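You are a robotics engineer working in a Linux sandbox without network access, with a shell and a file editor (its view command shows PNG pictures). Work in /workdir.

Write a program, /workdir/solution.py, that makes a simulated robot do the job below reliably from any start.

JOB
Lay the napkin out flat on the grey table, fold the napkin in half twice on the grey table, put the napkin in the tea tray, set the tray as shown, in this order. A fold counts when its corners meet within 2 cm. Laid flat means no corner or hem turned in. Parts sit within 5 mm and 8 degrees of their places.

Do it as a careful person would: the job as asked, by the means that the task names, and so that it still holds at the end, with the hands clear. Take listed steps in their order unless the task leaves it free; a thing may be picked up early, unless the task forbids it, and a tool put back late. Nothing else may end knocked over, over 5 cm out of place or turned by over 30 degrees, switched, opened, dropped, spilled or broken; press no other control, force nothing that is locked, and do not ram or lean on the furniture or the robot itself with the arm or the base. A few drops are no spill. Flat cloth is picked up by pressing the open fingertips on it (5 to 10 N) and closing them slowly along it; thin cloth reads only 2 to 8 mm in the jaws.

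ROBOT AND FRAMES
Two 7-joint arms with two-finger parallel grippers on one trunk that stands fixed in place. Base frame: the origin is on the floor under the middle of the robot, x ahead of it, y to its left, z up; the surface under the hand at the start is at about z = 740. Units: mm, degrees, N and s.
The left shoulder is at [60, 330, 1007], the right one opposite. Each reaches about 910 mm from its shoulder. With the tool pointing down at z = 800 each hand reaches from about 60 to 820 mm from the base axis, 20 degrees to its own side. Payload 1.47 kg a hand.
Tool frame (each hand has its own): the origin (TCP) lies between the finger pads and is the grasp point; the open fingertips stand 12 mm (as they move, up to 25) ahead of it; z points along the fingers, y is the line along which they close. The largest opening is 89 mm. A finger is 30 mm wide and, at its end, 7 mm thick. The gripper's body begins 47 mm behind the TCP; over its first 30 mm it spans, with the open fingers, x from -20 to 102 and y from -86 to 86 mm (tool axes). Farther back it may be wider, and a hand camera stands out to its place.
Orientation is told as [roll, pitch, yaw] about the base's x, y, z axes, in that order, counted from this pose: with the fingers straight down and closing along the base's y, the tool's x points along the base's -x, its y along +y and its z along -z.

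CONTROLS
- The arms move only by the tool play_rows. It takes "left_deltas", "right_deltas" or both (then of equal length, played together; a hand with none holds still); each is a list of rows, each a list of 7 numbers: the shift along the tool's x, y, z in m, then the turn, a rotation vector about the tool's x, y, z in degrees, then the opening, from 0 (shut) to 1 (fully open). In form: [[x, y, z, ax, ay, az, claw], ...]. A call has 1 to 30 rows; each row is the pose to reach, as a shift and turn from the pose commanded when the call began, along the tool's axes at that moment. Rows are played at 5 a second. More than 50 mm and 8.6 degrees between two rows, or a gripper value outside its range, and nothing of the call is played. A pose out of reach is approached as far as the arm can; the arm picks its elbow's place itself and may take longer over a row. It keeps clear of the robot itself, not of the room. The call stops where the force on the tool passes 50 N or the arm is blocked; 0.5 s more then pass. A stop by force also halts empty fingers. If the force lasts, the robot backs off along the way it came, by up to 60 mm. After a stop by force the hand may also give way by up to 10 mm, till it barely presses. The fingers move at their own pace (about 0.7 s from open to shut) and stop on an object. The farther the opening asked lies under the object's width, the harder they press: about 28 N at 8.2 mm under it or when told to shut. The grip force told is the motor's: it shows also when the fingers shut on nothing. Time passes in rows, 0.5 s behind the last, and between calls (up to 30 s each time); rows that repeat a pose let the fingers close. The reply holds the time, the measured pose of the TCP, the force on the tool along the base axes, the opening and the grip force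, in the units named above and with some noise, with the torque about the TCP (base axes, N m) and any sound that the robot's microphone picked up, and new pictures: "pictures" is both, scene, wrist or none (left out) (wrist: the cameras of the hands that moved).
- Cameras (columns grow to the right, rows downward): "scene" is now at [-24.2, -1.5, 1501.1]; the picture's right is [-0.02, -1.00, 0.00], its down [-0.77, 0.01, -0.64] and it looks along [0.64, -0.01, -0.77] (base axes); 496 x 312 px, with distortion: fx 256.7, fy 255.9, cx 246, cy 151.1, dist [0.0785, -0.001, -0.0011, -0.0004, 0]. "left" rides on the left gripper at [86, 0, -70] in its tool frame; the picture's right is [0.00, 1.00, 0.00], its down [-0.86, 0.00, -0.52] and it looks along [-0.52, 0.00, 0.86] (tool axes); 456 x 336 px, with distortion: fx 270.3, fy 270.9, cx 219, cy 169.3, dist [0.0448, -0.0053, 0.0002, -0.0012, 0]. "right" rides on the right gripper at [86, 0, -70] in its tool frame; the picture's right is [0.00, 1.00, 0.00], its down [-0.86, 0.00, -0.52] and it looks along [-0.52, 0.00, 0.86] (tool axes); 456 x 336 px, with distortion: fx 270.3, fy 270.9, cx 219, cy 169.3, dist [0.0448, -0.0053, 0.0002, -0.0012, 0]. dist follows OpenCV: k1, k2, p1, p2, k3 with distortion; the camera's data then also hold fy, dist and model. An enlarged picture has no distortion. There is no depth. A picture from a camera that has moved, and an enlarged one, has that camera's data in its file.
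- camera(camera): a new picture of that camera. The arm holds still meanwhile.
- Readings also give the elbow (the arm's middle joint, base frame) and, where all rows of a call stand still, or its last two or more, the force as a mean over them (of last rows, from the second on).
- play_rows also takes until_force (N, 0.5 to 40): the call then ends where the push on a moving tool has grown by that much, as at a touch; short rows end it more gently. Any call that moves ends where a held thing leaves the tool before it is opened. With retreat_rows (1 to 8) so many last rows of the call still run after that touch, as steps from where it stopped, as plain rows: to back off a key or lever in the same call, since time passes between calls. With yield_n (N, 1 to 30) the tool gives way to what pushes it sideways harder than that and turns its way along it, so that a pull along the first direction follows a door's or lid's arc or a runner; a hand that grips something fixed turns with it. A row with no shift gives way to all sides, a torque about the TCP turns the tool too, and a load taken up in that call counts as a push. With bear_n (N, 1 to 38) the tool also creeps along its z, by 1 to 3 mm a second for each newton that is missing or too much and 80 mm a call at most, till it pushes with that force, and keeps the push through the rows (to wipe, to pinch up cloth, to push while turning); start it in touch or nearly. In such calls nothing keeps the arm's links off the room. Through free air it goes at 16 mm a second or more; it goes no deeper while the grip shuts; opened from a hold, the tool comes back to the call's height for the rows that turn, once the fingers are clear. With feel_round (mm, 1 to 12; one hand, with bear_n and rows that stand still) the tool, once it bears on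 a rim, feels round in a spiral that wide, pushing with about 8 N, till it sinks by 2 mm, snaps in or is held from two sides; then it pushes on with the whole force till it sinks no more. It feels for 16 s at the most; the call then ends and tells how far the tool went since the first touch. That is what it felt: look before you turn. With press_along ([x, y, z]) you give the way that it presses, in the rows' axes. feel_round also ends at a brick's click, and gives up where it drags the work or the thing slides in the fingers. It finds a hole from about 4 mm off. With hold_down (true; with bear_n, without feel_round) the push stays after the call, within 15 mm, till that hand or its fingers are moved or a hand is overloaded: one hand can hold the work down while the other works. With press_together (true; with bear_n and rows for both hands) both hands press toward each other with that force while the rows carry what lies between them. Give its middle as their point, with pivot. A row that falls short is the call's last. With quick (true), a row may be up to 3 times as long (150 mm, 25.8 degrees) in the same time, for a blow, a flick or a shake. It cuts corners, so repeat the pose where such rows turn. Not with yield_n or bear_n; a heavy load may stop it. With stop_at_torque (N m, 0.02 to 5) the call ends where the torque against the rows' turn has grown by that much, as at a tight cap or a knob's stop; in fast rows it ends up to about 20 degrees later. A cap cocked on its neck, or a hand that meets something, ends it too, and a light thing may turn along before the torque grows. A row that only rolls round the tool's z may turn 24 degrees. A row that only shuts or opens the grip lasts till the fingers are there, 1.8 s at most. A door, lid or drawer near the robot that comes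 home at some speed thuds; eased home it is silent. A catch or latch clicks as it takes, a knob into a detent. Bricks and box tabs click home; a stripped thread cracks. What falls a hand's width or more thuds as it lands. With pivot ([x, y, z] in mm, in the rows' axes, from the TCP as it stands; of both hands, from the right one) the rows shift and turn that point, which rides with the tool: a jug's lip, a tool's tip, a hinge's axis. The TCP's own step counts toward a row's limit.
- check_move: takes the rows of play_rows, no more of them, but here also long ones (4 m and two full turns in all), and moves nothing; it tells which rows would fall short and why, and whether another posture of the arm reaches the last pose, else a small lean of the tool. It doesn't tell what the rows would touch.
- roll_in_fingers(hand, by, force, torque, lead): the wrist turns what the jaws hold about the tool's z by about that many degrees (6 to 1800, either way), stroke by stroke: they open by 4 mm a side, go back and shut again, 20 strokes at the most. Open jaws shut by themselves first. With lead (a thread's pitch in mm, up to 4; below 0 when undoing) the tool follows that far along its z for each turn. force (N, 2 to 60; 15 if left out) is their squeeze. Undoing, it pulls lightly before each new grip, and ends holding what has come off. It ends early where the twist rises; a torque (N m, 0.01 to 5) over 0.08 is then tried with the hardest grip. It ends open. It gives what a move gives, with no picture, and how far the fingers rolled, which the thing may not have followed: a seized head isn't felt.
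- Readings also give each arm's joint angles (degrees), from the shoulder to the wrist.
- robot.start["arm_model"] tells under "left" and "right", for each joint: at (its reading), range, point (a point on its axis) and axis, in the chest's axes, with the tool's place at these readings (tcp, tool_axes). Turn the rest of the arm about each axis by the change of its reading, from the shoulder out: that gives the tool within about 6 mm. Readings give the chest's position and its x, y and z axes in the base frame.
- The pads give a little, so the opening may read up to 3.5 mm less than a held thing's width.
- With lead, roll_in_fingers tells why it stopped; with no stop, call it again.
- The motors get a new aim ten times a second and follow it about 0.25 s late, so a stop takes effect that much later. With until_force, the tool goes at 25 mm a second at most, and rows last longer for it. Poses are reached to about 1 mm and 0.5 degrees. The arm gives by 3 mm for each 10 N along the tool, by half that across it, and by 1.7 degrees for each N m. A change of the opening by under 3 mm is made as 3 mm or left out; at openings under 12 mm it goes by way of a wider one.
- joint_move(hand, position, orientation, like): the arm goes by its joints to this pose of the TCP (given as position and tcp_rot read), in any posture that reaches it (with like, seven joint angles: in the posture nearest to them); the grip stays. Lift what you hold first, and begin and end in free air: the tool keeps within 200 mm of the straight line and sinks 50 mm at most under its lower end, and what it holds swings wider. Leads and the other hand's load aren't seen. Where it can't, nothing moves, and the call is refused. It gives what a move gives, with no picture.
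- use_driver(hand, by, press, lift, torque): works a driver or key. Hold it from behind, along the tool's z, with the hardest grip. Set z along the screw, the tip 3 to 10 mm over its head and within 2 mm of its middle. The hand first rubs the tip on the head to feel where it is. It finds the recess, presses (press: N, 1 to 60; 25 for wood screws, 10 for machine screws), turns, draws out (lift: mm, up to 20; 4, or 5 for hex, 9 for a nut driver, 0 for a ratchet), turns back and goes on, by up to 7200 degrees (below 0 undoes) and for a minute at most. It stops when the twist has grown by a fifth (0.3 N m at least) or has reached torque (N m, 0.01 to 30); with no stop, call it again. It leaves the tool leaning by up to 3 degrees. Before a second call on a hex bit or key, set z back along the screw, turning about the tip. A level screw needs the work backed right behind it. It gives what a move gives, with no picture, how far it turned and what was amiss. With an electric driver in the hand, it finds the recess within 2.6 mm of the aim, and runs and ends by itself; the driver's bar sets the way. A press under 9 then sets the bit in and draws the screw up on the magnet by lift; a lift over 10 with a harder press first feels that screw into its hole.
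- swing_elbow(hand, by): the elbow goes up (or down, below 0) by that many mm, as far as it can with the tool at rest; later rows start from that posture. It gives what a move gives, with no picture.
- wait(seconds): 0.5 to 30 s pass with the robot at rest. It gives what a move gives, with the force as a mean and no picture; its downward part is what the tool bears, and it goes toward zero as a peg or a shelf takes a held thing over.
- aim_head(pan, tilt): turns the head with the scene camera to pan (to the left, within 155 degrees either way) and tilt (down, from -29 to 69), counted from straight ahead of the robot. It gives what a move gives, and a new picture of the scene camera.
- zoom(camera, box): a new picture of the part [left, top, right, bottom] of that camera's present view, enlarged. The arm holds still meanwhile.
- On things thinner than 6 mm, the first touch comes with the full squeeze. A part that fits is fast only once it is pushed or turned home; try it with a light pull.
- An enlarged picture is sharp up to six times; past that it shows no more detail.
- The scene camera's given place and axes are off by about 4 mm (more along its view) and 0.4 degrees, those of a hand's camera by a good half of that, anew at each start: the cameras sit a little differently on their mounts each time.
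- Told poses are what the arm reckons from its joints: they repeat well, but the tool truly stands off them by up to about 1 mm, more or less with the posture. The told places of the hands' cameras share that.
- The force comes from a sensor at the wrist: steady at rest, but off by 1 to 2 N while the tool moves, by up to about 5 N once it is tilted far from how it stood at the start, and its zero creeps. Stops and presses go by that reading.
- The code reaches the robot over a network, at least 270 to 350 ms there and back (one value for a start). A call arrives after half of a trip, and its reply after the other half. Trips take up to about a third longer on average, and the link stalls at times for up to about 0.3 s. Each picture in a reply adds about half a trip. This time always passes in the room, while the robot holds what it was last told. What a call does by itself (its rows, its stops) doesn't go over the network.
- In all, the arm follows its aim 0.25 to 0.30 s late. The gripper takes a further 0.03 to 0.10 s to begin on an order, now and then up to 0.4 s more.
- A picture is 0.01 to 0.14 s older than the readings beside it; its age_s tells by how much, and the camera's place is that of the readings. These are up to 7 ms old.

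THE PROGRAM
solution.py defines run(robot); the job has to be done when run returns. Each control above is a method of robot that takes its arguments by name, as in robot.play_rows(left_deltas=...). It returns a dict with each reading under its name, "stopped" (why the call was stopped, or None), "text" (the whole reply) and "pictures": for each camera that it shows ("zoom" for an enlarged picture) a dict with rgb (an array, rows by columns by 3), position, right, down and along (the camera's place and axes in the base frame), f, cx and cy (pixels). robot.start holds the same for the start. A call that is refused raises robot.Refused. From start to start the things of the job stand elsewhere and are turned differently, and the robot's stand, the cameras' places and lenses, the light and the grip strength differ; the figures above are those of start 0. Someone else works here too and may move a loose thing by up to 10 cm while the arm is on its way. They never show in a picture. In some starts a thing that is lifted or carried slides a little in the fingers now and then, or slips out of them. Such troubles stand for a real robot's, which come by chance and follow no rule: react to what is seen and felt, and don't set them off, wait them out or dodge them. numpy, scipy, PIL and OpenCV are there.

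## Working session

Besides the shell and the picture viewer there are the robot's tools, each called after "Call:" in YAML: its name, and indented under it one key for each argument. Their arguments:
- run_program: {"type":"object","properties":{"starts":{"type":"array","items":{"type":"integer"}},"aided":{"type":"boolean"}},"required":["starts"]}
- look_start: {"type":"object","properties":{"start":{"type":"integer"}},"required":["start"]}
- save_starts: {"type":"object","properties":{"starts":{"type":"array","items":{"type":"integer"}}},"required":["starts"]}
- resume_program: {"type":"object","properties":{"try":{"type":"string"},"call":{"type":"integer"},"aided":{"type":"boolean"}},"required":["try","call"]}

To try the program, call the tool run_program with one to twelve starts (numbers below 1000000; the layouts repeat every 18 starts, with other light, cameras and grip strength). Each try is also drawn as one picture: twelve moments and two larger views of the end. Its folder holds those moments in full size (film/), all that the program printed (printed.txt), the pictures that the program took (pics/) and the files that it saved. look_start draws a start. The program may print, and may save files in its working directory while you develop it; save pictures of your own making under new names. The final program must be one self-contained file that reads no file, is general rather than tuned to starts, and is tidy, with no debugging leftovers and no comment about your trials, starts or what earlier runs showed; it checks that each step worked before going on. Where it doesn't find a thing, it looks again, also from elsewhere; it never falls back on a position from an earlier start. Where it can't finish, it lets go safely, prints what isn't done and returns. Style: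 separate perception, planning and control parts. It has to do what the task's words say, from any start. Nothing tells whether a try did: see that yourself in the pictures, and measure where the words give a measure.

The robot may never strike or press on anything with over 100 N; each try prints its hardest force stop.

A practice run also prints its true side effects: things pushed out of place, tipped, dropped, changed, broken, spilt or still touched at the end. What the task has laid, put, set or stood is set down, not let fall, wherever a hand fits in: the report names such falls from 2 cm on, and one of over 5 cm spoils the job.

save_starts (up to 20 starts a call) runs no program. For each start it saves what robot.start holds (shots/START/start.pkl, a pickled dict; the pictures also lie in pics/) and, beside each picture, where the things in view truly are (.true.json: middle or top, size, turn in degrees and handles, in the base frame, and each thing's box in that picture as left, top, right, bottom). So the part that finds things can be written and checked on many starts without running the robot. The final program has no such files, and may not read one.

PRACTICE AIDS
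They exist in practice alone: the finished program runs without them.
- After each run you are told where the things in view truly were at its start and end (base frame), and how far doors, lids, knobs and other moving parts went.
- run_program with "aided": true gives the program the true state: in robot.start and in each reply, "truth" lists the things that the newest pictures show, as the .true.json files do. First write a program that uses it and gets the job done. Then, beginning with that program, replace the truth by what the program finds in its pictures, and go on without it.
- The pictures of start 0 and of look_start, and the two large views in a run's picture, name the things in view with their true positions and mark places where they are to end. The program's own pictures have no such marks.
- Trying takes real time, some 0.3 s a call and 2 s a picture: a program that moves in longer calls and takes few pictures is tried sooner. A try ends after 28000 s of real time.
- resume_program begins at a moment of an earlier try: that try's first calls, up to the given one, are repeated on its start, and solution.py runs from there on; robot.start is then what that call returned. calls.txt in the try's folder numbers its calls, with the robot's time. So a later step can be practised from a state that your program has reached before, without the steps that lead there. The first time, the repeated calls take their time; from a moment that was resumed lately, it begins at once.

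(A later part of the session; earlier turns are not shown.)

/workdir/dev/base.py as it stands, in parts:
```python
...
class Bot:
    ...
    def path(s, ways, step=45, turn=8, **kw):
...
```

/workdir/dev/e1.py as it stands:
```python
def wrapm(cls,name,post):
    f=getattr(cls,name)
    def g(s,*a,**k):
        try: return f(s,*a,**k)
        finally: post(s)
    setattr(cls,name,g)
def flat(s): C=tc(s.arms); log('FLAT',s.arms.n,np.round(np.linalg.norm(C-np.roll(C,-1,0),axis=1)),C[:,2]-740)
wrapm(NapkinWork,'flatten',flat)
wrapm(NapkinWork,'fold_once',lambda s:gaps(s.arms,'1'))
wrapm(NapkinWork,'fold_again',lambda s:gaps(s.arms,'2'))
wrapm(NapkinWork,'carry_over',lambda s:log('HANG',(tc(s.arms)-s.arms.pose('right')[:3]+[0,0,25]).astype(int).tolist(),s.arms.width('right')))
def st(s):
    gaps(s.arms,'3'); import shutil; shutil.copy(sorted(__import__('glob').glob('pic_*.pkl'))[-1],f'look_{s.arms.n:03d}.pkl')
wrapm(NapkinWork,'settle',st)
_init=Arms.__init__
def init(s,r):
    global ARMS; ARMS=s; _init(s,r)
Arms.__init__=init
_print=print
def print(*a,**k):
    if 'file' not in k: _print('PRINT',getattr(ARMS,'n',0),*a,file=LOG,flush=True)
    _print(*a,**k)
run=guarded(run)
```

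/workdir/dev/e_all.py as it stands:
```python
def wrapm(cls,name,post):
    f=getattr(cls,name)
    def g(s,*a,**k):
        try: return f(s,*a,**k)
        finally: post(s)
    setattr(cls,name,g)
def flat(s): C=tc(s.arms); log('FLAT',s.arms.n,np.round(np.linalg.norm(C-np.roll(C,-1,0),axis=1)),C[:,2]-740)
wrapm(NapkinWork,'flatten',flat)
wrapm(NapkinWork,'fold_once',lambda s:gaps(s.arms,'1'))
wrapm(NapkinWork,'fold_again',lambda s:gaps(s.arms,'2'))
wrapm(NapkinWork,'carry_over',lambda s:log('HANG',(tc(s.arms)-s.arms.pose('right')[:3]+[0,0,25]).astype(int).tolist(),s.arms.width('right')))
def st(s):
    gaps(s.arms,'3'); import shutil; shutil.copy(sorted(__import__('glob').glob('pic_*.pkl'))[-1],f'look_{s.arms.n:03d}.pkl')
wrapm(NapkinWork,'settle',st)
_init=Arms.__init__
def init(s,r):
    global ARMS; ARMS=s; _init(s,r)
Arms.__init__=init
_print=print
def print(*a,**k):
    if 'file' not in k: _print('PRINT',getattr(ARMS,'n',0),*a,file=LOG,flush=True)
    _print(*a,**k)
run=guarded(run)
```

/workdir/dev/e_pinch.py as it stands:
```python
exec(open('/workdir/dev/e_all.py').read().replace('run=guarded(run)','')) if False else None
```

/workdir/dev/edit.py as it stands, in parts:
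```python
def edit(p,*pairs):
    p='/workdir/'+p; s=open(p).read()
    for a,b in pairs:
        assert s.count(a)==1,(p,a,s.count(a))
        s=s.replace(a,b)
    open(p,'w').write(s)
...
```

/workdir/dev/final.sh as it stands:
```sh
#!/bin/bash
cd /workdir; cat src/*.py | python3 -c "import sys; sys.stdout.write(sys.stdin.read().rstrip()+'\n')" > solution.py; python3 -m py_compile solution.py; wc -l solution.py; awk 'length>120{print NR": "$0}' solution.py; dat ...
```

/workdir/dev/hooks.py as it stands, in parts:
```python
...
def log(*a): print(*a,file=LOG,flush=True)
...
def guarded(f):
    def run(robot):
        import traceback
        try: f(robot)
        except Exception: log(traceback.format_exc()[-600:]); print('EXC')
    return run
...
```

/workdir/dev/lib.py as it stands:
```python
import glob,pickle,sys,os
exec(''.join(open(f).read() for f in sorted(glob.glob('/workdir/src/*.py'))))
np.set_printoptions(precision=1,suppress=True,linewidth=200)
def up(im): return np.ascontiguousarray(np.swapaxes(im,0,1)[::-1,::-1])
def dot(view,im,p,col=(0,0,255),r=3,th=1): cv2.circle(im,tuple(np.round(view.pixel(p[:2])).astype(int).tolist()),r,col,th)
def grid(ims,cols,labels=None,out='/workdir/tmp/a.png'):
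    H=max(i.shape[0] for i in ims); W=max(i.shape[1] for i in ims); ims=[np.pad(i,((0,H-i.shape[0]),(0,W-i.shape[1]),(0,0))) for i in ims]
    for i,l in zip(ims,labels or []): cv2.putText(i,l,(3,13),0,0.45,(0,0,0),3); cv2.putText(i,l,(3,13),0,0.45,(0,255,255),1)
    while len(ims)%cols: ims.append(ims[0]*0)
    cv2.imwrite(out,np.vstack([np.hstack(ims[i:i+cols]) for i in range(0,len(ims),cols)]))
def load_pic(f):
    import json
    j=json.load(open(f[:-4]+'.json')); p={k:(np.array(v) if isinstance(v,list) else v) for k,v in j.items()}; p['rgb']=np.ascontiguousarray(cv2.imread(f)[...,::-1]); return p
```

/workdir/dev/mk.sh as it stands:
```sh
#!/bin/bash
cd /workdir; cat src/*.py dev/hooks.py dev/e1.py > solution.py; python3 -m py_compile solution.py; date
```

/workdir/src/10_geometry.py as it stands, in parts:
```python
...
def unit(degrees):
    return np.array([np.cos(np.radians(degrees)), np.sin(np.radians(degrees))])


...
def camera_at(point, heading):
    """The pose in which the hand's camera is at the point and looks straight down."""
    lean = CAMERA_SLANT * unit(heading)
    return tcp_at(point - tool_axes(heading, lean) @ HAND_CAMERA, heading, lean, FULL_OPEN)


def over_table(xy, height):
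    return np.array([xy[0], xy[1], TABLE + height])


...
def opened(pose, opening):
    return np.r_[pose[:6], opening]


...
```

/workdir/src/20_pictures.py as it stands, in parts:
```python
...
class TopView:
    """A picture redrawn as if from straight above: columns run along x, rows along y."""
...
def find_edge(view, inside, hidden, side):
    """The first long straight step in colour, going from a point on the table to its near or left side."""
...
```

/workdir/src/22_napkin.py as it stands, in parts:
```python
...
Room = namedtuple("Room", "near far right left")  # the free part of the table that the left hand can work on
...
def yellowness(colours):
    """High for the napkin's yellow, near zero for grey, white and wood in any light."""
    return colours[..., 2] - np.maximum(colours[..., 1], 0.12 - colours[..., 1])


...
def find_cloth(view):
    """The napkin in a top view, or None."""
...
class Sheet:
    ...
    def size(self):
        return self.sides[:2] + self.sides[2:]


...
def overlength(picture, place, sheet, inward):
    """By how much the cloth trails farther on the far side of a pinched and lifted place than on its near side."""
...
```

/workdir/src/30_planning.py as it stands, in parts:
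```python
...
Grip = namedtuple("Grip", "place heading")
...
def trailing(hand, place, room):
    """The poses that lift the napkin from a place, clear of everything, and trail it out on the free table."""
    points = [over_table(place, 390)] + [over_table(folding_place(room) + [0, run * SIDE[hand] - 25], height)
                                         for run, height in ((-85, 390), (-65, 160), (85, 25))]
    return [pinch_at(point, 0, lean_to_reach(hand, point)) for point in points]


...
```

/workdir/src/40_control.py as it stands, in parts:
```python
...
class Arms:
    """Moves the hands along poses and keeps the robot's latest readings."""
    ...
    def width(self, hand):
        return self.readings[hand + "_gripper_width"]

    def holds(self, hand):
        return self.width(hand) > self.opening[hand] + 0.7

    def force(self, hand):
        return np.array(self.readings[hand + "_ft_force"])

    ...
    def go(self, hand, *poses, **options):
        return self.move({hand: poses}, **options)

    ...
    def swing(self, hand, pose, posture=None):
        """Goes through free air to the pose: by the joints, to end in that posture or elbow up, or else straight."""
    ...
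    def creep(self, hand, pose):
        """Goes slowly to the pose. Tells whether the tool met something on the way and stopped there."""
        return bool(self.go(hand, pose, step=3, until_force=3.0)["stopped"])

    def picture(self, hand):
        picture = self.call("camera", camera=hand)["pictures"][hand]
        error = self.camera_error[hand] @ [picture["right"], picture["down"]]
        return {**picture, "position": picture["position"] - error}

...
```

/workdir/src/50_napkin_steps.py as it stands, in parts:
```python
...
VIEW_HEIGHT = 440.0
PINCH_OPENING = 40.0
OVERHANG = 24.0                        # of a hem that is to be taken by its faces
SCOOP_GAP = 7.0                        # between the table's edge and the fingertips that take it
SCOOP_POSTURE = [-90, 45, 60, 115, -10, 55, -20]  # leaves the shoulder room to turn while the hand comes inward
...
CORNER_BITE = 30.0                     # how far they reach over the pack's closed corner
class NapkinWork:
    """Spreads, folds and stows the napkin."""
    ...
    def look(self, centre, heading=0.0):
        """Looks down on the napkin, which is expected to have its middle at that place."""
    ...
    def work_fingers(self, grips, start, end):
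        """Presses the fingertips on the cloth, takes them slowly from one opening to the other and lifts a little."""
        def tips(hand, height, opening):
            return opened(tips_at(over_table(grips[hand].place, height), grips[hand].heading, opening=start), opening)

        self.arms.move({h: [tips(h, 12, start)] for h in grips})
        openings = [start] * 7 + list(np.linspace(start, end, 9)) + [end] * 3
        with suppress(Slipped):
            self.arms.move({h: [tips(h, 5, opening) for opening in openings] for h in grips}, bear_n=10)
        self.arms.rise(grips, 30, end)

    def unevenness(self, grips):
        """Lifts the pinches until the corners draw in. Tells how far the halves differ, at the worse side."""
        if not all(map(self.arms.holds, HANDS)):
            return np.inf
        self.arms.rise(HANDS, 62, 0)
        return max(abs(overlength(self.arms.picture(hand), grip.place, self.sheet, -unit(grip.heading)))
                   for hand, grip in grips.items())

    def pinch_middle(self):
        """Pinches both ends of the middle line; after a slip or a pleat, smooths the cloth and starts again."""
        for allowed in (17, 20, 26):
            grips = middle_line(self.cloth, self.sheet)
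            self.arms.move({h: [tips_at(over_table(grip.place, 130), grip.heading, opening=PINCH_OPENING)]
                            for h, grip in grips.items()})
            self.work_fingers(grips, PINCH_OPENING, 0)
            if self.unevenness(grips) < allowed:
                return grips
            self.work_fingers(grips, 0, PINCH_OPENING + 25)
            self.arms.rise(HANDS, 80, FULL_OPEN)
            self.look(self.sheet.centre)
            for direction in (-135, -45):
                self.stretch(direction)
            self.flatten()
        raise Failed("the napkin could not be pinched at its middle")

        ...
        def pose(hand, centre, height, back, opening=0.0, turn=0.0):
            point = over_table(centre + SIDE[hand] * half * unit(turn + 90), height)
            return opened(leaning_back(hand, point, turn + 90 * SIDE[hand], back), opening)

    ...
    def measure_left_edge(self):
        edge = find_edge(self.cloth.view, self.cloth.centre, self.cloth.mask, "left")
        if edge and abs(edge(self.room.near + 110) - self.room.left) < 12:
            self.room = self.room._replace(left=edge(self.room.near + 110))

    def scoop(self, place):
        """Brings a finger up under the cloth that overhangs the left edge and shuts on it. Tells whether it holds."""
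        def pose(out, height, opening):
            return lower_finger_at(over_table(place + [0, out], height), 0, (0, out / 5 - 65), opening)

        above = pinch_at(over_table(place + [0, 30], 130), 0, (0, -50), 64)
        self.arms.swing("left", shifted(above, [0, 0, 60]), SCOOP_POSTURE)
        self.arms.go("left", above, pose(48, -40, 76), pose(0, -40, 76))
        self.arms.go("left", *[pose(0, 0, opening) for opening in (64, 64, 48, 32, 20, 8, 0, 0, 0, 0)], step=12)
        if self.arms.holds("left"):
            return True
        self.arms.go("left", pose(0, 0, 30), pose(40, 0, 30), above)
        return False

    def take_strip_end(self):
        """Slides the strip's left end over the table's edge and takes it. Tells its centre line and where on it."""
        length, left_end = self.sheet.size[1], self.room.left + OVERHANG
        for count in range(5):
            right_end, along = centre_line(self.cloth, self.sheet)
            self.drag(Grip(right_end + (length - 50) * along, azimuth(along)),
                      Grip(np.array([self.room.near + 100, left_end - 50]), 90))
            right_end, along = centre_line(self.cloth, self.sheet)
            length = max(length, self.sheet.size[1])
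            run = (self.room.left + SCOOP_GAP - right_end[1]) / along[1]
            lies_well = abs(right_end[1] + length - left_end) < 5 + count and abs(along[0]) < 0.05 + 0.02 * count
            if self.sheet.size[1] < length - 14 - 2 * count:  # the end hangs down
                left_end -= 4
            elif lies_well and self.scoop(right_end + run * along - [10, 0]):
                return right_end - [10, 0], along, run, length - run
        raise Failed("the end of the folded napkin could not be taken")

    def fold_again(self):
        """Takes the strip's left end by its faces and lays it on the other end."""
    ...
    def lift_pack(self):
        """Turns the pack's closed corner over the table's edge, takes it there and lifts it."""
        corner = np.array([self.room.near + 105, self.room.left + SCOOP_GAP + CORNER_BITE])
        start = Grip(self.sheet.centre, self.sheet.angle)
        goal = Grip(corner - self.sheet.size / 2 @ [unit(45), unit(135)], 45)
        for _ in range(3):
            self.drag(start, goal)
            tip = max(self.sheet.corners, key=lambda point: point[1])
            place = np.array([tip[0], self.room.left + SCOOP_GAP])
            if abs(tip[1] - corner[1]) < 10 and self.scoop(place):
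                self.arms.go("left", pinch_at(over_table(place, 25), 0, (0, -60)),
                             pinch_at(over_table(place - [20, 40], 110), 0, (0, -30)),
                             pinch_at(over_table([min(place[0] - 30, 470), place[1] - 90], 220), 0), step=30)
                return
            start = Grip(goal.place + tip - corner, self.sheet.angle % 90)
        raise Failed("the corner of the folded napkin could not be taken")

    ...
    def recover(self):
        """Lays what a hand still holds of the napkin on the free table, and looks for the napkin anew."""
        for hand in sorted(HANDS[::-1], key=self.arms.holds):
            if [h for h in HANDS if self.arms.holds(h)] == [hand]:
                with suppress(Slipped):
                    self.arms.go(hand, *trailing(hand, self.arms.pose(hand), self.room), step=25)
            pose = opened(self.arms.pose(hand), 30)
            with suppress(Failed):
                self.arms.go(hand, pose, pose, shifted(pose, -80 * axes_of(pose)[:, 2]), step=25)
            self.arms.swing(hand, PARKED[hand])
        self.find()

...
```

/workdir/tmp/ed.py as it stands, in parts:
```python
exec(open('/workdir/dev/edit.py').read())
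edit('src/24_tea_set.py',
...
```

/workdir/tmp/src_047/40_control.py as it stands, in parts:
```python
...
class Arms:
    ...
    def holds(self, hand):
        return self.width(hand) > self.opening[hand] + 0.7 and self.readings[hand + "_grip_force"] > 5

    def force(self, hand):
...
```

View /workdir/tmp/a.png

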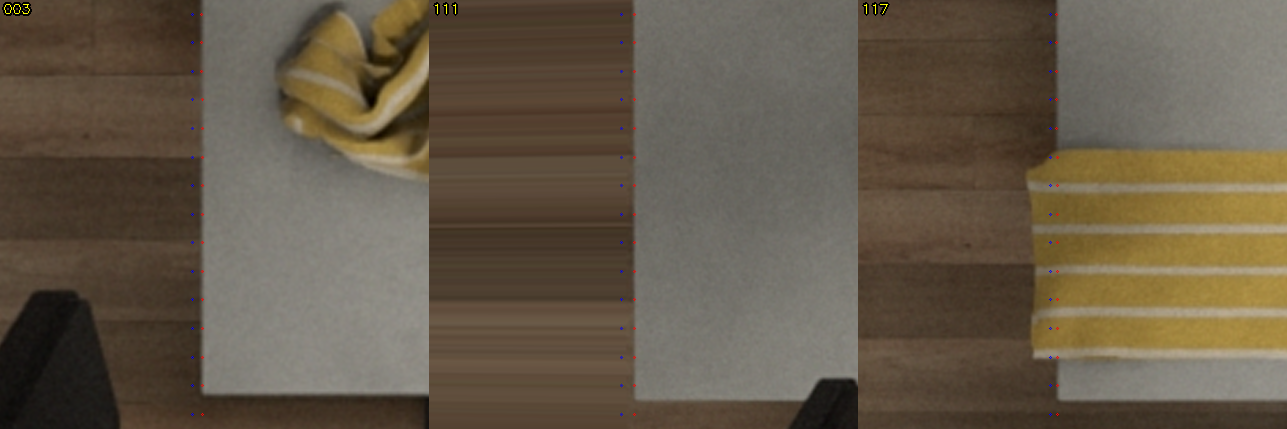

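```bash
cd /workdir; for d in runs/089_start* runs/077_start* ; do grep -B1 "^ASYM" $d/log.txt | grep ^sheet | awk '{printf "%s ",$NF}'; done; echo; cat > tmp/edge.py <<'E'
exec(open('/workdir/dev/lib.py').read())
import re
CY={0:-35,1:-185,2:-185,3:-85,4:-85,5:-235,6:-185,7:-235,8:-85,9:-185,10:-235,11:-135,12:-135,13:-35,14:-185,15:-85,16:-185,17:-135}
for d in sorted(glob.glob('runs/089_start*')+glob.glob('runs/077_start*')+glob.glob('runs/073_start*')):
    st=int(d.split('start')[-1]); L=open(d+'/log.txt').read().split('\n'); k=[i for i,l in enumerate(L) if l.startswith('GAPS1')][0]
    ns=[int(l.split()[2]) for l in L[k-2:k+3] if l.startswith('look')][:2]; out=[]
    for n in ns:
        p=pickle.load(open(f'{d}/pic_{n:03d}.pkl','rb'))['pic']; c=find_cloth(TopView(p,p['position'],420,fingers=True)); e=find_edge(c.view,c.centre,c.mask,'left')
        out.append(e and round(float(e(p['position'][0]+40))-CY[st%18]-600,1))
    print(st,out,end='; ')
E
python3 tmp/edge.py
```

```text
2 2 2 2 2 2 2 2 2 2 2 2 2 2 2 2 2 2 2 2 2 2 2 2 
254 [None, -0.8]; 255 [2.0, None]; 256 [None, None]; 257 [1.3, None]; 258 [-2.6, -1.7]; 259 [-1.4, 0.0]; 260 [-0.4, None]; 261 [None, 0.7]; 262 [-1.6, None]; 263 [None, None]; 264 [None, -2.6]; 265 [None, None]; 279 [-0.8, -1.8]; 280 [1.8, 0.4]; 281 [-0.2, None]; 282 [None, None]; 283 [None, None]; 288 [None, None]; 293 [0.6, None]; 296 [-0.9, None]; 301 [None, None]; 306 [None, None]; 314 [-4.8, None]; 332 [-2.9, None]; 351 [None, -2.0]; 361 [-5.1, None]; 362 [None, None]; 363 [None, None]; 364 [None, None]; 365 [-2.9, None]; 366 [-8.8, -4.4]; 367 [-1.7, None]; 368 [-2.7, None]; 370 [-3.4, None]; 371 [-5.0, None]; 373 [None, None]; 
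```

```bash
cd /workdir; python3 - <<'E'
exec(open('dev/edit.py').read())
edit('src/50_napkin_steps.py',
('''        edge = find_edge(self.cloth.view, self.cloth.centre, self.cloth.mask, "left")
        if edge and abs(edge(self.room.near + 110) - self.room.left) < 12:
            self.room = self.room._replace(left=edge(self.room.near + 110))
''','''        """Looks straight down on the table's left edge: seen aslant, its place is too unsure to reach round it."""
        place = np.array([self.room.near + 150, self.room.left])
        self.arms.swing("left", camera_at(over_table(place, VIEW_HEIGHT), 0))
        view = TopView(self.arms.picture("left"), place, 140)
        edge = find_edge(view, place - [0, 20], yellowness(view.tones) > 0.22, "left")
        if edge and abs(edge(place[0] - 40) - self.room.left) < 15:
            self.room = self.room._replace(left=edge(place[0] - 40))
'''),
('''        self.arms.go("left", *[pose(0, 0, opening) for opening in (64, 64, 48, 32, 20, 8, 0, 0, 0, 0)], step=12)
        if self.arms.holds("left"):
            return True
''','''        if self.arms.creep("left", pose(0, 0, 76)):  # the finger has met the table
            self.room = self.room._replace(left=self.room.left + 5)
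            self.arms.go("left", pose(0, -40, 76), pose(48, -40, 76), above)
            return False
        self.arms.go("left", *[pose(0, 0, opening) for opening in (64, 48, 32, 20, 8, 0, 0, 0, 0)], step=12)
        if self.arms.holds("left"):
            return True
'''),
('''        length, left_end = self.sheet.size[1], self.room.left + OVERHANG
        for count in range(5):
''','''        length, overhang = self.sheet.size[1], OVERHANG
        for count in range(5):
            left_end = self.room.left + overhang
'''),
('''                left_end -= 4
''','''                overhang -= 4
'''),
('''        corner = np.array([self.room.near + 105, self.room.left + SCOOP_GAP + CORNER_BITE])
        start = Grip(self.sheet.centre, self.sheet.angle)
        goal = Grip(corner - self.sheet.size / 2 @ [unit(45), unit(135)], 45)
        for _ in range(3):
''','''        start, to_corner = Grip(self.sheet.centre, self.sheet.angle), self.sheet.size / 2 @ [unit(45), unit(135)]
        for _ in range(3):
            corner = np.array([self.room.near + 105, self.room.left + SCOOP_GAP + CORNER_BITE])
            goal = Grip(corner - to_corner, 45)
'''),
('for allowed in (17, 20, 26):','for allowed in (14, 17, 22):'),
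('''        return max(abs(overlength(self.arms.picture(hand), grip.place, self.sheet, -unit(grip.heading)))
''','''        return max(abs(overlength(self.arms.picture(hand), grip.place, self.sheet, -unit(grip.heading)) - EVEN)
'''),
('''PINCH_OPENING = 40.0
''','''PINCH_OPENING = 40.0
EVEN = -6.0                            # the overlength that two equal halves show once they are lifted
'''),
('''            pose = opened(self.arms.pose(hand), 30)
''','''            pose = opened(self.arms.pose(hand), max(self.arms.width(hand), 30))
'''),
('''                with suppress(Slipped):
                    self.arms.go(hand, *trailing(''','''                with suppress(Failed):
                    self.arms.go(hand, *trailing('''))
edit('src/40_control.py',('''        return self.width(hand) > self.opening[hand] + 0.7
''','''        return self.width(hand) > self.opening[hand] + 0.7 and self.readings[hand + "_grip_force"] > 5
'''))
E
grep -n "holds(" src/*.py; grep -h "grip_force" dev/*.py | head -3
```

```text
src/40_control.py:28:    def holds(self, hand):
src/40_control.py:123:        if self.holds(hand):
src/50_napkin_steps.py:212:        if self.arms.holds("left"):
src/50_napkin_steps.py:283:        if not self.arms.holds("right"):
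src/50_napkin_steps.py:320:            if [h for h in HANDS if self.arms.holds(h)] == [hand]:
        s.r=robot; s.st=dict(robot.start); s.w={h:s.st[h+'_gripper_width'] if s.st[h+'_grip_force']<10 else 0 for h in SH}
    _i(s,r); s.opening={h:0.0 if s.readings[h+'_grip_force']>10 else s.width(h) for h in HANDS}
```

```bash
cd /workdir; python3 - <<'E'
s=open('/workdir/dev/e_all.py').read().replace('run=guarded(run)','''
_creep=Arms.creep
def creep(s,h,p):
    r=_creep(s,h,p); print('creep',r,s.force(h)); return r
Arms.creep=creep
def run(robot):
    a=Arms(robot); s=NapkinWork(a); s.room=Room(313.2,698.2,-77.0,408.4)
    s.measure_left_edge(); print(s.room); s.room=s.room._replace(left=404.0); s.measure_left_edge=lambda:None
    s.look(np.array([437.,70])); s.fold_again(); print(s.room); s.lift_pack()
run=guarded(run)''')
open('/workdir/dev/e1.py','w').write(s)
E
bash dev/mk.sh
```

```text
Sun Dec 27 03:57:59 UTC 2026
```

Call:
resume_program:
  try: "089_start366"
  call: 111
  aided: true

```text
start 366: the program ran to its end; ended at 362 s after 43 calls; force stops 0; side effects: tt cloth is still touched; picture: runs/090_start366/film.png
truly, at the start (base frame, mm): napkin middle [536.0, 261.0, 757.0], its own corners [[479.0, 323.0, 750.0], [558.0, 343.0, 752.0], [664.0, 244.0, 741.0], [463.0, 182.0, 741.0]], 34% lying open; grey table top [650.0, -185.0, 740.0], turned 90.0 degrees; tea tray top [582.0, -462.0, 745.0], turned -85.0 degrees; tea tray middle [578.0, -412.0, 749.0], turned -85.0 degrees; red saucer middle [392.0, -220.0, 756.0], turned -90.0 degrees; green tea beaker middle [392.0, -368.0, 774.0], turned -90.0 degrees; red saucer middle [392.0, -296.0, 756.0], turned -90.0 degrees; green tea beaker middle [392.0, -436.0, 774.0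], turned -90.0 degrees; copper tea caddy middle [395.0, -589.0, 770.0], turned 39.0 degrees; cup board middle [392.0, -360.0, 744.0], turned -90.0 degrees; tea tray leaflet middle [826.0, -101.0, 873.0], turned -92.0 degrees
truly, at the end (base frame, mm): napkin middle [384.0, 328.0, 882.0], its own corners [[381.0, 330.0, 784.0], [381.0, 315.0, 786.0], [378.0, 332.0, 784.0], [383.0, 331.0, 782.0]], 7% lying open; grey table top [650.0, -185.0, 740.0], turned 90.0 degrees; tea tray top [582.0, -462.0, 745.0], turned -85.0 degrees; tea tray middle [578.0, -412.0, 749.0], turned -85.0 degrees; red saucer middle [392.0, -220.0, 756.0], turned -90.0 degrees; green tea beaker middle [392.0, -368.0, 774.0], turned -90.0 degrees; red saucer middle [392.0, -296.0, 756.0], turned -90.0 degrees; green tea beaker middle [392.0, -436.0, 774.0], turned -90.0 degrees; copper tea caddy middle [395.0, -589.0, 770.0], turned 39.0 degrees; cup board middle [392.0, -360.0, 744.0], turned -90.0 degrees
Room(near=313.2, far=698.2, right=-77.0, left=np.float64(411.3903059768998))
creep True [ 0.4  0.4 -1.6]
creep False [ 0.8 -0.1 -0.4]
Room(near=313.2, far=698.2, right=-77.0, left=409.0)
creep False [ 0.8 -0.1 -0.4]
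```

```bash
cd /workdir; d=$(ls -d runs/*_start366 | tail -1); grep -vE "^look" $d/log.txt | cut -c1-150
```

```text
PRINT 2 Room(near=313.2, far=698.2, right=-77.0, left=np.float64(411.3903059768998))
sheet [440.   68.8] [145.  294.9] -0.2 11.4 9.2 True 2
sheet [412.2 278.8] [144.3 295.3] 0.3 9.4 7.1 True 2
PRINT 14 creep True [ 0.4  0.4 -1.6]
scoop False n 15 t 290.6 [[338, 429, 7], [340, 431, -2], [339, 137, 1], [339, 132, 2]] 0.5 754.0 w 64.5 88.8
sheet [410.9 282.7] [144.5 292.1] 0.6 7.0 5.8 True 2
PRINT 25 creep False [ 0.8 -0.1 -0.4]
scoop True n 26 t 318.3 [[337, 429, 15], [339, 437, 2], [339, 143, 1], [338, 137, 2]] 0.51 756.0 w 2.4 88.8
sheet [413.4 206.6] [149. 148.] 1.2 5.2 5.0 True 0
GAPS2 8.6 [[0, 0, 0], [2, 0, 4], [-1, 7, 0], [-2, 1, 0]]
PRINT 31 Room(near=313.2, far=698.2, right=-77.0, left=409.0)
sheet [418.1 338.4] [147.8 149.1] -45.0 5.1 5.0 True 1
PRINT 41 creep False [ 0.8 -0.1 -0.4]
scoop True n 42 t 358.7 [[414, 240, 2], [415, 242, 5], [409, 244, 1], [413, 239, 1]] 0.26 759.0 w 4.1 88.8
lift_pack n 43 t 361.6 [[381, 320, 44], [382, 305, 47], [379, 322, 45], [383, 321, 42]] 0.08 990.0 w 2.7 88.8
```

```bash
cd /workdir; bash dev/final.sh; cp solution.py tmp/solution_091.py; wc -l solution.py
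```

```text
1756 solution.py
1756 solution.py
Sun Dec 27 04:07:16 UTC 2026
```

Call:
run_program:
  starts: [374,375,376,377,378,379,380,381,384,387,389,391]

```text
start 374: the program ran to its end; ended at 658 s after 302 calls; force stops 0; side effects: none; picture: runs/091_start374/film.png
truly, at the start (base frame, mm): napkin middle [464.0, 275.0, 757.0], its own corners [[435.0, 300.0, 741.0], [527.0, 342.0, 748.0], [579.0, 199.0, 741.0], [416.0, 203.0, 741.0]], 36% lying open; grey table top [650.0, -185.0, 740.0], turned 90.0 degrees; tea tray top [601.0, -446.0, 745.0], turned -92.0 degrees; tea tray middle [603.0, -396.0, 749.0], turned -92.0 degrees; red saucer middle [402.0, -94.0, 747.0], turned -62.0 degrees; green tea beaker middle [392.0, -368.0, 774.0], turned -90.0 degrees; red saucer middle [392.0, -296.0, 756.0], turned -90.0 degrees; green tea beaker middle [392.0, -436.0, 774.0], turned -90.0 degrees; copper tea caddy middle [393.0, -591.0, 770.0], turned 34.0 degrees; cup board middle [392.0, -360.0, 744.0], turned -90.0 degrees; tea tray leaflet middle [855.0, -71.0, 873.0], turned -93.0 degrees
truly, at the end (base frame, mm): napkin middle [595.0, -432.0, 749.0], its own corners [[666.0, -505.0, 747.0], [661.0, -500.0, 746.0], [662.0, -503.0, 748.0], [665.0, -502.0, 748.0]], 26% lying open; grey table top [650.0, -185.0, 740.0], turned 90.0 degrees; tea tray top [601.0, -446.0, 745.0], turned -92.0 degrees; tea tray middle [603.0, -396.0, 749.0], turned -92.0 degrees; red saucer middle [532.0, -286.0, 752.0], turned -99.0 degrees; green tea beaker middle [676.0, -289.0, 779.0], turned -176.0 degrees; red saucer middle [677.0, -289.0, 752.0], turned -177.0 degrees; green tea beaker middle [531.0, -285.0, 779.0], turned -69.0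 degrees; copper tea caddy middle [606.0, -288.0, 775.0], turned 71.0 degrees; cup board middle [392.0, -360.0, 744.0], turned -90.0 degrees
Trying again: the beaker is not in the fingers.
Done: the napkin lies folded in the tray, and the tray is set.

start 375: the program ran to its end; ended at 721 s after 323 calls; force stops 0; side effects: none; picture: runs/091_start375/film.png
truly, at the start (base frame, mm): napkin middle [566.0, 354.0, 758.0], its own corners [[534.0, 374.0, 741.0], [585.0, 439.0, 748.0], [691.0, 336.0, 741.0], [519.0, 277.0, 741.0]], 33% lying open; grey table top [650.0, -85.0, 740.0], turned 90.0 degrees; tea tray top [598.0, -349.0, 745.0], turned -88.0 degrees; tea tray middle [596.0, -299.0, 749.0], turned -88.0 degrees; red saucer middle [406.0, -66.0, 752.0], turned 90.0 degrees; green tea beaker middle [408.0, -279.0, 774.0], turned -156.0 degrees; red saucer middle [396.0, -193.0, 756.0], turned -91.0 degrees; green tea beaker middle [416.0, -488.0, 765.0], turned 171.0 degrees; copper tea caddy middle [408.0, -416.0, 779.0], turned 85.0 degrees; cup board middle [395.0, -257.0, 744.0], turned -91.0 degrees
truly, at the end (base frame, mm): napkin middle [598.0, -339.0, 748.0], its own corners [[672.0, -407.0, 747.0], [670.0, -403.0, 746.0], [677.0, -401.0, 753.0], [671.0, -406.0, 748.0]], 27% lying open; grey table top [650.0, -85.0, 740.0], turned 90.0 degrees; tea tray top [598.0, -349.0, 745.0], turned -88.0 degrees; tea tray middle [596.0, -299.0, 749.0], turned -88.0 degrees; red saucer middle [519.0, -194.0, 752.0], turned 2.0 degrees; green tea beaker middle [664.0, -190.0, 779.0], turned -161.0 degrees; red saucer middle [665.0, -189.0, 752.0], turned 179.0 degrees; green tea beaker middle [517.0, -195.0, 779.0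], turned -132.0 degrees; copper tea caddy middle [591.0, -192.0, 775.0], turned 102.0 degrees; cup board middle [392.0, -257.0, 744.0], turned -90.0 degrees
Done: the napkin lies folded in the tray, and the tray is set.

start 376: the program ran to its end; ended at 697 s after 299 calls; force stops 0; side effects: none; picture: runs/091_start376/film.png
truly, at the start (base frame, mm): napkin middle [506.0, 260.0, 761.0], its own corners [[472.0, 281.0, 744.0], [554.0, 331.0, 760.0], [616.0, 215.0, 742.0], [450.0, 187.0, 741.0]], 30% lying open; grey table top [650.0, -185.0, 740.0], turned 90.0 degrees; tea tray top [605.0, -416.0, 745.0], turned -85.0 degrees; tea tray middle [601.0, -366.0, 749.0], turned -85.0 degrees; red saucer middle [462.0, -110.0, 747.0], turned 64.0 degrees; green tea beaker middle [392.0, -368.0, 774.0], turned -90.0 degrees; red saucer middle [392.0, -296.0, 756.0], turned -90.0 degrees; green tea beaker middle [392.0, -436.0, 774.0], turned -90.0 degrees; copper tea caddy middle [419.0, -591.0, 762.0], turned -7.0 degrees; cup board middle [392.0, -360.0, 744.0], turned -90.0 degrees
truly, at the end (base frame, mm): napkin middle [599.0, -404.0, 747.0], its own corners [[674.0, -471.0, 746.0], [673.0, -462.0, 746.0], [675.0, -465.0, 749.0], [675.0, -474.0, 746.0]], 27% lying open; grey table top [650.0, -185.0, 740.0], turned 90.0 degrees; tea tray top [605.0, -416.0, 745.0], turned -85.0 degrees; tea tray middle [601.0, -366.0, 749.0], turned -85.0 degrees; red saucer middle [664.0, -253.0, 752.0], turned 39.0 degrees; green tea beaker middle [665.0, -252.0, 779.0], turned 1.0 degrees; red saucer middle [519.0, -263.0, 752.0], turned -163.0 degrees; green tea beaker middle [518.0, -263.0, 779.0], turned -69.0 degrees; copper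 tea caddy middle [592.0, -257.0, 775.0], turned 103.0 degrees; cup board middle [392.0, -360.0, 744.0], turned -90.0 degrees
Trying again: the saucer is not in the fingers.
Done: the napkin lies folded in the tray, and the tray is set.

start 377: the program ran to its end; ended at 693 s after 299 calls; force stops 0; side effects: none; picture: runs/091_start377/film.png
truly, at the start (base frame, mm): napkin middle [499.0, 337.0, 754.0], its own corners [[441.0, 355.0, 741.0], [552.0, 410.0, 742.0], [627.0, 275.0, 741.0], [452.0, 267.0, 749.0]], 38% lying open; grey table top [600.0, -135.0, 740.0], turned 90.0 degrees; tea tray top [562.0, -386.0, 745.0], turned -89.0 degrees; tea tray middle [562.0, -336.0, 749.0], turned -89.0 degrees; red saucer middle [348.0, -123.0, 753.0], turned -103.0 degrees; green tea beaker middle [342.0, -318.0, 774.0], turned -90.0 degrees; red saucer middle [342.0, -246.0, 756.0], turned -90.0 degrees; green tea beaker middle [342.0, -386.0, 774.0], turned -90.0 degrees; copper tea caddy middle [367.0, -539.0, 762.0], turned 5.0 degrees; cup board middle [342.0, -310.0, 744.0], turned -90.0 degrees; tea tray leaflet middle [813.0, -79.0, 873.0], turned -86.0 degrees
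truly, at the end (base frame, mm): napkin middle [568.0, -374.0, 747.0], its own corners [[639.0, -445.0, 747.0], [636.0, -438.0, 746.0], [643.0, -441.0, 747.0], [637.0, -446.0, 748.0]], 27% lying open; grey table top [600.0, -135.0, 740.0], turned 90.0 degrees; tea tray top [562.0, -386.0, 745.0], turned -89.0 degrees; tea tray middle [562.0, -336.0, 749.0], turned -89.0 degrees; red saucer middle [488.0, -229.0, 752.0], turned 171.0 degrees; green tea beaker middle [635.0, -225.0, 779.0], turned -151.0 degrees; red saucer middle [635.0, -226.0, 752.0], turned -176.0 degrees; green tea beaker middle [488.0, -228.0, 779.0], turned -117.0 degrees; copper tea caddy middle [561.0, -226.0, 775.0], turned 9.0 degrees; cup board middle [339.0, -310.0, 744.0], turned -89.0 degrees
Done: the napkin lies folded in the tray, and the tray is set.

start 378: the program ran to its end; ended at 600 s after 261 calls; force stops 0; side effects: none; picture: runs/091_start378/film.png
truly, at the start (base frame, mm): napkin middle [649.0, 396.0, 759.0], its own corners [[604.0, 395.0, 742.0], [635.0, 484.0, 752.0], [712.0, 349.0, 785.0], [630.0, 299.0, 741.0]], 28% lying open; grey table top [750.0, -35.0, 740.0], turned 90.0 degrees; tea tray top [669.0, -277.0, 745.0], turned -94.0 degrees; tea tray middle [672.0, -228.0, 749.0], turned -94.0 degrees; red saucer middle [492.0, -37.0, 756.0], turned -118.0 degrees; green tea beaker middle [492.0, -218.0, 774.0], turned -90.0 degrees; red saucer middle [492.0, -146.0, 756.0], turned -90.0 degrees; green tea beaker middle [492.0, -286.0, 774.0], turned -90.0 degrees; copper tea caddy middle [492.0, -354.0, 779.0], turned -90.0 degrees; cup board middle [492.0, -210.0, 744.0], turned -90.0 degrees
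truly, at the end (base frame, mm): napkin middle [664.0, -267.0, 747.0], its own corners [[730.0, -343.0, 747.0], [728.0, -337.0, 746.0], [732.0, -340.0, 748.0], [728.0, -346.0, 747.0]], 27% lying open; grey table top [750.0, -35.0, 740.0], turned 90.0 degrees; tea tray top [669.0, -277.0, 745.0], turned -94.0 degrees; tea tray middle [672.0, -228.0, 749.0], turned -94.0 degrees; red saucer middle [606.0, -115.0, 752.0], turned 166.0 degrees; green tea beaker middle [755.0, -124.0, 779.0], turned -158.0 degrees; red saucer middle [753.0, -124.0, 752.0], turned -176.0 degrees; green tea beaker middle [607.0, -115.0, 779.0], turned -149.0 degrees; copper tea caddy middle [679.0, -119.0, 775.0], turned -90.0 degrees; cup board middle [493.0, -210.0, 744.0], turned -90.0 degrees
truly, parts that move: green mailer left front ear turns from 90 (shut) to 0 (open) degrees: -0 at the start, -0 to -0 on the way, -0 at the end
Done: the napkin lies folded in the tray, and the tray is set.

start 379: the program ran to its end; ended at 697 s after 316 calls; force stops 0; side effects: none; picture: runs/091_start379/film.png
truly, at the start (base frame, mm): napkin middle [562.0, 254.0, 758.0], its own corners [[488.0, 256.0, 741.0], [553.0, 337.0, 747.0], [694.0, 296.0, 741.0], [535.0, 155.0, 741.0]], 33% lying open; grey table top [700.0, -185.0, 740.0], turned 90.0 degrees; tea tray top [642.0, -423.0, 745.0], turned -92.0 degrees; tea tray middle [644.0, -373.0, 749.0], turned -92.0 degrees; red saucer middle [444.0, -207.0, 756.0], turned -89.0 degrees; green tea beaker middle [446.0, -354.0, 774.0], turned -89.0 degrees; red saucer middle [445.0, -282.0, 756.0], turned -89.0 degrees; green tea beaker middle [447.0, -422.0, 774.0], turned -89.0 degrees; copper tea caddy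 middle [456.0, -545.0, 774.0], turned 178.0 degrees; cup board middle [446.0, -346.0, 744.0], turned -89.0 degrees
truly, at the end (base frame, mm): napkin middle [643.0, -423.0, 747.0], its own corners [[711.0, -499.0, 746.0], [696.0, -480.0, 745.0], [710.0, -493.0, 748.0], [712.0, -497.0, 746.0]], 27% lying open; grey table top [700.0, -185.0, 740.0], turned 90.0 degrees; tea tray top [642.0, -423.0, 745.0], turned -92.0 degrees; tea tray middle [644.0, -373.0, 749.0], turned -92.0 degrees; red saucer middle [575.0, -264.0, 752.0], turned -173.0 degrees; green tea beaker middle [722.0, -271.0, 779.0], turned -28.0 degrees; red saucer middle [721.0, -270.0, 752.0], turned -176.0 degrees; green tea beaker middle [576.0, -264.0, 779.0], turned -72.0 degrees; copper tea caddy middle [648.0, -267.0, 775.0], turned -103.0 degrees; cup board middle [446.0, -346.0, 744.0], turned -89.0 degrees
Done: the napkin lies folded in the tray, and the tray is set.

start 380: the program ran to its end; ended at 533 s after 232 calls; force stops 0; side effects: none; picture: runs/091_start380/film.png
truly, at the start (base frame, mm): napkin middle [491.0, 306.0, 759.0], its own corners [[437.0, 328.0, 741.0], [508.0, 400.0, 746.0], [610.0, 293.0, 745.0], [447.0, 232.0, 743.0]], 34% lying open; grey table top [650.0, -185.0, 740.0], turned 90.0 degrees; tea tray top [599.0, -429.0, 745.0], turned -93.0 degrees; tea tray middle [601.0, -379.0, 749.0], turned -93.0 degrees; red saucer middle [407.0, -183.0, 755.0], turned -28.0 degrees; green tea beaker middle [392.0, -368.0, 774.0], turned -90.0 degrees; red saucer middle [392.0, -296.0, 756.0], turned -90.0 degrees; green tea beaker middle [401.0, -592.0, 765.0], turned -126.0 degrees; copper tea caddy middle [392.0, -504.0,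 779.0], turned -90.0 degrees; cup board middle [392.0, -360.0, 744.0], turned -90.0 degrees
truly, at the end (base frame, mm): napkin middle [599.0, -425.0, 748.0], its own corners [[666.0, -500.0, 750.0], [662.0, -492.0, 746.0], [674.0, -492.0, 752.0], [665.0, -496.0, 752.0]], 27% lying open; grey table top [650.0, -185.0, 740.0], turned 90.0 degrees; tea tray top [599.0, -429.0, 745.0], turned -93.0 degrees; tea tray middle [601.0, -379.0, 749.0], turned -93.0 degrees; red saucer middle [533.0, -267.0, 752.0], turned -102.0 degrees; green tea beaker middle [681.0, -275.0, 779.0], turned -55.0 degrees; red saucer middle [680.0, -276.0, 752.0], turned -177.0 degrees; green tea beaker middle [533.0, -265.0, 779.0], turned -92.0 degrees; copper tea caddy middle [608.0, -272.0, 775.0], turned -65.0 degrees; cup board middle [389.0, -360.0, 744.0], turned -89.0 degrees
Done: the napkin lies folded in the tray, and the tray is set.

start 381: the program ran to its end; ended at 526 s after 245 calls; force stops 0; side effects: none; picture: runs/091_start381/film.png
truly, at the start (base frame, mm): napkin middle [423.0, 373.0, 759.0], its own corners [[384.0, 388.0, 741.0], [456.0, 447.0, 746.0], [547.0, 358.0, 755.0], [359.0, 281.0, 741.0]], 33% lying open; grey table top [600.0, -85.0, 740.0], turned 90.0 degrees; tea tray top [528.0, -315.0, 745.0], turned -90.0 degrees; tea tray middle [528.0, -265.0, 749.0], turned -90.0 degrees; red saucer middle [530.0, -32.0, 747.0], turned -64.0 degrees; green tea beaker middle [342.0, -268.0, 774.0], turned -90.0 degrees; red saucer middle [342.0, -196.0, 756.0], turned -90.0 degrees; green tea beaker middle [360.0, -370.0, 774.0], turned 72.0 degrees; copper tea caddy middle [386.0, -475.0, 770.0], turned 126.0 degrees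; cup board middle [342.0, -260.0, 744.0], turned -90.0 degrees; tea tray leaflet middle [793.0, 39.0, 873.0], turned -94.0 degrees
truly, at the end (base frame, mm): napkin middle [527.0, -302.0, 747.0], its own corners [[596.0, -377.0, 747.0], [597.0, -366.0, 746.0], [600.0, -369.0, 748.0], [595.0, -376.0, 748.0]], 28% lying open; grey table top [600.0, -85.0, 740.0], turned 90.0 degrees; tea tray top [528.0, -315.0, 745.0], turned -90.0 degrees; tea tray middle [528.0, -265.0, 749.0], turned -90.0 degrees; red saucer middle [601.0, -157.0, 752.0], turned -98.0 degrees; green tea beaker middle [601.0, -157.0, 779.0], turned -63.0 degrees; red saucer middle [456.0, -158.0, 752.0], turned 5.0 degrees; green tea beaker middle [455.0, -158.0, 779.0], turned 109.0 degrees; copper tea caddy middle [528.0, -158.0, 775.0], turned 150.0 degrees; cup board middle [344.0, -260.0, 744.0], turned -91.0 degrees
Done: the napkin lies folded in the tray, and the tray is set.

start 384: the program ran to its end; ended at 524 s after 238 calls; force stops 0; side effects: none; picture: runs/091_start384/film.png
truly, at the start (base frame, mm): napkin middle [536.0, 261.0, 757.0], its own corners [[479.0, 323.0, 750.0], [558.0, 343.0, 752.0], [664.0, 244.0, 741.0], [463.0, 182.0, 741.0]], 34% lying open; grey table top [650.0, -185.0, 740.0], turned 90.0 degrees; tea tray top [582.0, -463.0, 745.0], turned -85.0 degrees; tea tray middle [578.0, -413.0, 749.0], turned -85.0 degrees; red saucer middle [392.0, -220.0, 756.0], turned -90.0 degrees; green tea beaker middle [392.0, -368.0, 774.0], turned -90.0 degrees; red saucer middle [392.0, -296.0, 756.0], turned -90.0 degrees; green tea beaker middle [392.0, -436.0, 774.0], turned -90.0 degrees; copper tea caddy middle [395.0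, -589.0, 770.0], turned 39.0 degrees; cup board middle [392.0, -360.0, 744.0], turned -90.0 degrees; tea tray leaflet middle [826.0, -101.0, 873.0], turned -92.0 degrees
truly, at the end (base frame, mm): napkin middle [586.0, -450.0, 747.0], its own corners [[663.0, -515.0, 748.0], [663.0, -506.0, 746.0], [667.0, -508.0, 749.0], [661.0, -514.0, 749.0]], 27% lying open; grey table top [650.0, -185.0, 740.0], turned 90.0 degrees; tea tray top [582.0, -462.0, 745.0], turned -85.0 degrees; tea tray middle [578.0, -413.0, 749.0], turned -85.0 degrees; red saucer middle [497.0, -312.0, 752.0], turned -174.0 degrees; green tea beaker middle [644.0, -299.0, 779.0], turned -19.0 degrees; red saucer middle [643.0, -299.0, 752.0], turned -170.0 degrees; green tea beaker middle [498.0, -313.0, 779.0], turned -68.0 degrees; copper tea caddy middle [570.0, -305.0, 775.0], turned 84.0 degrees; cup board middle [392.0, -360.0, 744.0], turned -90.0 degrees
Done: the napkin lies folded in the tray, and the tray is set.

start 387: the program ran to its end; ended at 553 s after 244 calls; force stops 0; side effects: none; picture: runs/091_start387/film.png
truly, at the start (base frame, mm): napkin middle [492.0, 276.0, 756.0], its own corners [[419.0, 277.0, 741.0], [498.0, 358.0, 748.0], [640.0, 265.0, 741.0], [499.0, 182.0, 743.0]], 33% lying open; grey table top [600.0, -185.0, 740.0], turned 90.0 degrees; tea tray top [536.0, -421.0, 745.0], turned -93.0 degrees; tea tray middle [538.0, -371.0, 749.0], turned -93.0 degrees; red saucer middle [341.0, -187.0, 756.0], turned -21.0 degrees; green tea beaker middle [342.0, -368.0, 774.0], turned -90.0 degrees; red saucer middle [342.0, -296.0, 756.0], turned -90.0 degrees; green tea beaker middle [342.0, -436.0, 774.0], turned -90.0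 degrees; copper tea caddy middle [391.0, -586.0, 770.0], turned 116.0 degrees; cup board middle [342.0, -360.0, 744.0], turned -90.0 degrees; tea tray leaflet middle [795.0, -124.0, 873.0], turned -89.0 degrees
truly, at the end (base frame, mm): napkin middle [537.0, -409.0, 747.0], its own corners [[603.0, -484.0, 747.0], [601.0, -476.0, 746.0], [610.0, -479.0, 747.0], [601.0, -483.0, 748.0]], 27% lying open; grey table top [600.0, -185.0, 740.0], turned 90.0 degrees; tea tray top [536.0, -420.0, 745.0], turned -93.0 degrees; tea tray middle [538.0, -371.0, 749.0], turned -93.0 degrees; red saucer middle [469.0, -259.0, 752.0], turned -112.0 degrees; green tea beaker middle [614.0, -266.0, 779.0], turned -155.0 degrees; red saucer middle [615.0, -266.0, 752.0], turned -180.0 degrees; green tea beaker middle [469.0, -258.0, 779.0], turned -53.0 degrees; copper tea caddy middle [542.0, -263.0, 775.0], turned 152.0 degrees; cup board middle [343.0, -360.0, 744.0], turned -90.0 degrees
Done: the napkin lies folded in the tray, and the tray is set.

start 389: the program ran to its end; ended at 930 s after 418 calls; force stops 0; side effects: none; picture: runs/091_start389/film.png
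truly, at the start (base frame, mm): napkin middle [587.0, 320.0, 757.0], its own corners [[526.0, 352.0, 740.0], [611.0, 405.0, 748.0], [722.0, 299.0, 741.0], [541.0, 239.0, 743.0]], 35% lying open; grey table top [700.0, -135.0, 740.0], turned 90.0 degrees; tea tray top [645.0, -408.0, 745.0], turned -95.0 degrees; tea tray middle [649.0, -358.0, 749.0], turned -95.0 degrees; red saucer middle [524.0, -80.0, 747.0], turned 177.0 degrees; green tea beaker middle [442.0, -318.0, 774.0], turned -90.0 degrees; red saucer middle [442.0, -246.0, 756.0], turned -90.0 degrees; green tea beaker middle [442.0, -386.0, 774.0], turned -90.0 degrees; copper tea caddy middle [442.0, -454.0, 779.0], turned -90.0 degrees; cup board middle [442.0, -310.0, 744.0], turned -90.0 degrees
truly, at the end (base frame, mm): napkin middle [639.0, -395.0, 747.0], its own corners [[702.0, -473.0, 748.0], [703.0, -465.0, 746.0], [707.0, -470.0, 749.0], [704.0, -473.0, 749.0]], 27% lying open; grey table top [700.0, -135.0, 740.0], turned 90.0 degrees; tea tray top [645.0, -408.0, 745.0], turned -95.0 degrees; tea tray middle [649.0, -358.0, 749.0], turned -95.0 degrees; red saucer middle [729.0, -256.0, 752.0], turned 146.0 degrees; green tea beaker middle [728.0, -255.0, 779.0], turned -178.0 degrees; red saucer middle [584.0, -244.0, 752.0], turned 166.0 degrees; green tea beaker middle [583.0, -244.0, 779.0], turned -27.0 degrees; copper tea caddy middle [657.0, -249.0, 775.0], turned -77.0 degrees; cup board middle [443.0, -310.0, 744.0], turned -90.0 degrees
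Trying again: the beaker does not sit in its place.
Trying again: what was held has slipped out.
Done: the napkin lies folded in the tray, and the tray is set.

start 391: the program ran to its end; ended at 650 s after 286 calls; force stops 0; side effects: none; picture: runs/091_start391/film.png
truly, at the start (base frame, mm): napkin middle [653.0, 408.0, 758.0], its own corners [[547.0, 418.0, 741.0], [652.0, 494.0, 745.0], [792.0, 414.0, 741.0], [610.0, 330.0, 741.0]], 35% lying open; grey table top [750.0, -35.0, 740.0], turned 90.0 degrees; tea tray top [678.0, -306.0, 745.0], turned -97.0 degrees; tea tray middle [684.0, -256.0, 749.0], turned -97.0 degrees; red saucer middle [492.0, -70.0, 756.0], turned -90.0 degrees; green tea beaker middle [492.0, -218.0, 774.0], turned -90.0 degrees; red saucer middle [492.0, -146.0, 756.0], turned -90.0 degrees; green tea beaker middle [499.0, -433.0, 765.0], turned -7.0 degrees; copper tea caddy middle [501.0, -327.0, 779.0], turned 18.0 degrees; cup board middle [492.0, -210.0, 744.0], turned -90.0 degrees
truly, at the end (base frame, mm): napkin middle [680.0, -295.0, 748.0], its own corners [[742.0, -374.0, 747.0], [741.0, -370.0, 746.0], [747.0, -368.0, 752.0], [739.0, -373.0, 753.0]], 27% lying open; grey table top [750.0, -35.0, 740.0], turned 90.0 degrees; tea tray top [678.0, -306.0, 745.0], turned -97.0 degrees; tea tray middle [684.0, -256.0, 749.0], turned -97.0 degrees; red saucer middle [624.0, -139.0, 752.0], turned 171.0 degrees; green tea beaker middle [768.0, -157.0, 779.0], turned -122.0 degrees; green tea beaker middle [624.0, -139.0, 779.0], turned 19.0 degrees; copper tea caddy middle [697.0, -149.0, 775.0], turned 9.0 degrees; cup board middle [494.0, -210.0, 744.0], turned -91.0 degrees
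truly, parts that move: green mailer left front ear turns from 90 (shut) to 0 (open) degrees: -0 at the start, -0 to -0 on the way, -0 at the end; green mailer front wall turns from 90 (shut) to 0 (open) degrees: -0 at the start, -0 to -0 on the way, -0 at the end
Done: the napkin lies folded in the tray, and the tray is set.
```

```bash
cd /workdir; cat > dev/napk.py <<'E'
# napk.py RUN_startK : the napkin from the pinch to the tray
exec(open('/workdir/dev/lib.py').read())
d=sys.argv[1]; fs=sorted(glob.glob(f'/workdir/runs/{d}/pics/*_[lr]*.png')); last=max(i for i,f in enumerate(fs) if f.endswith('left.png'))
ims=[];labs=[]
for f in fs[last-9:last+3]:
    im=cv2.imread(f); ims.append(cv2.resize(im,None,fx=0.95,fy=0.95,interpolation=cv2.INTER_AREA)); labs.append(os.path.basename(f))
grid(ims,4,labs)
E
python3 dev/napk.py 091_start379; grep -n camera runs/091_start379/calls.txt | cut -d: -f1 | tr '\n' ' ' | cut -c1-200
```

```text
3 5 11 17 23 30 36 42 44 50 57 63 69 75 77 84 86 88 90 92 98 99 106 108 114 120 126 132 142 145 148 154 168 174 179 181 183 185 187 189 191 193 198 204 206 208 210 215 221 223 225 227 232 238 240 242 
```

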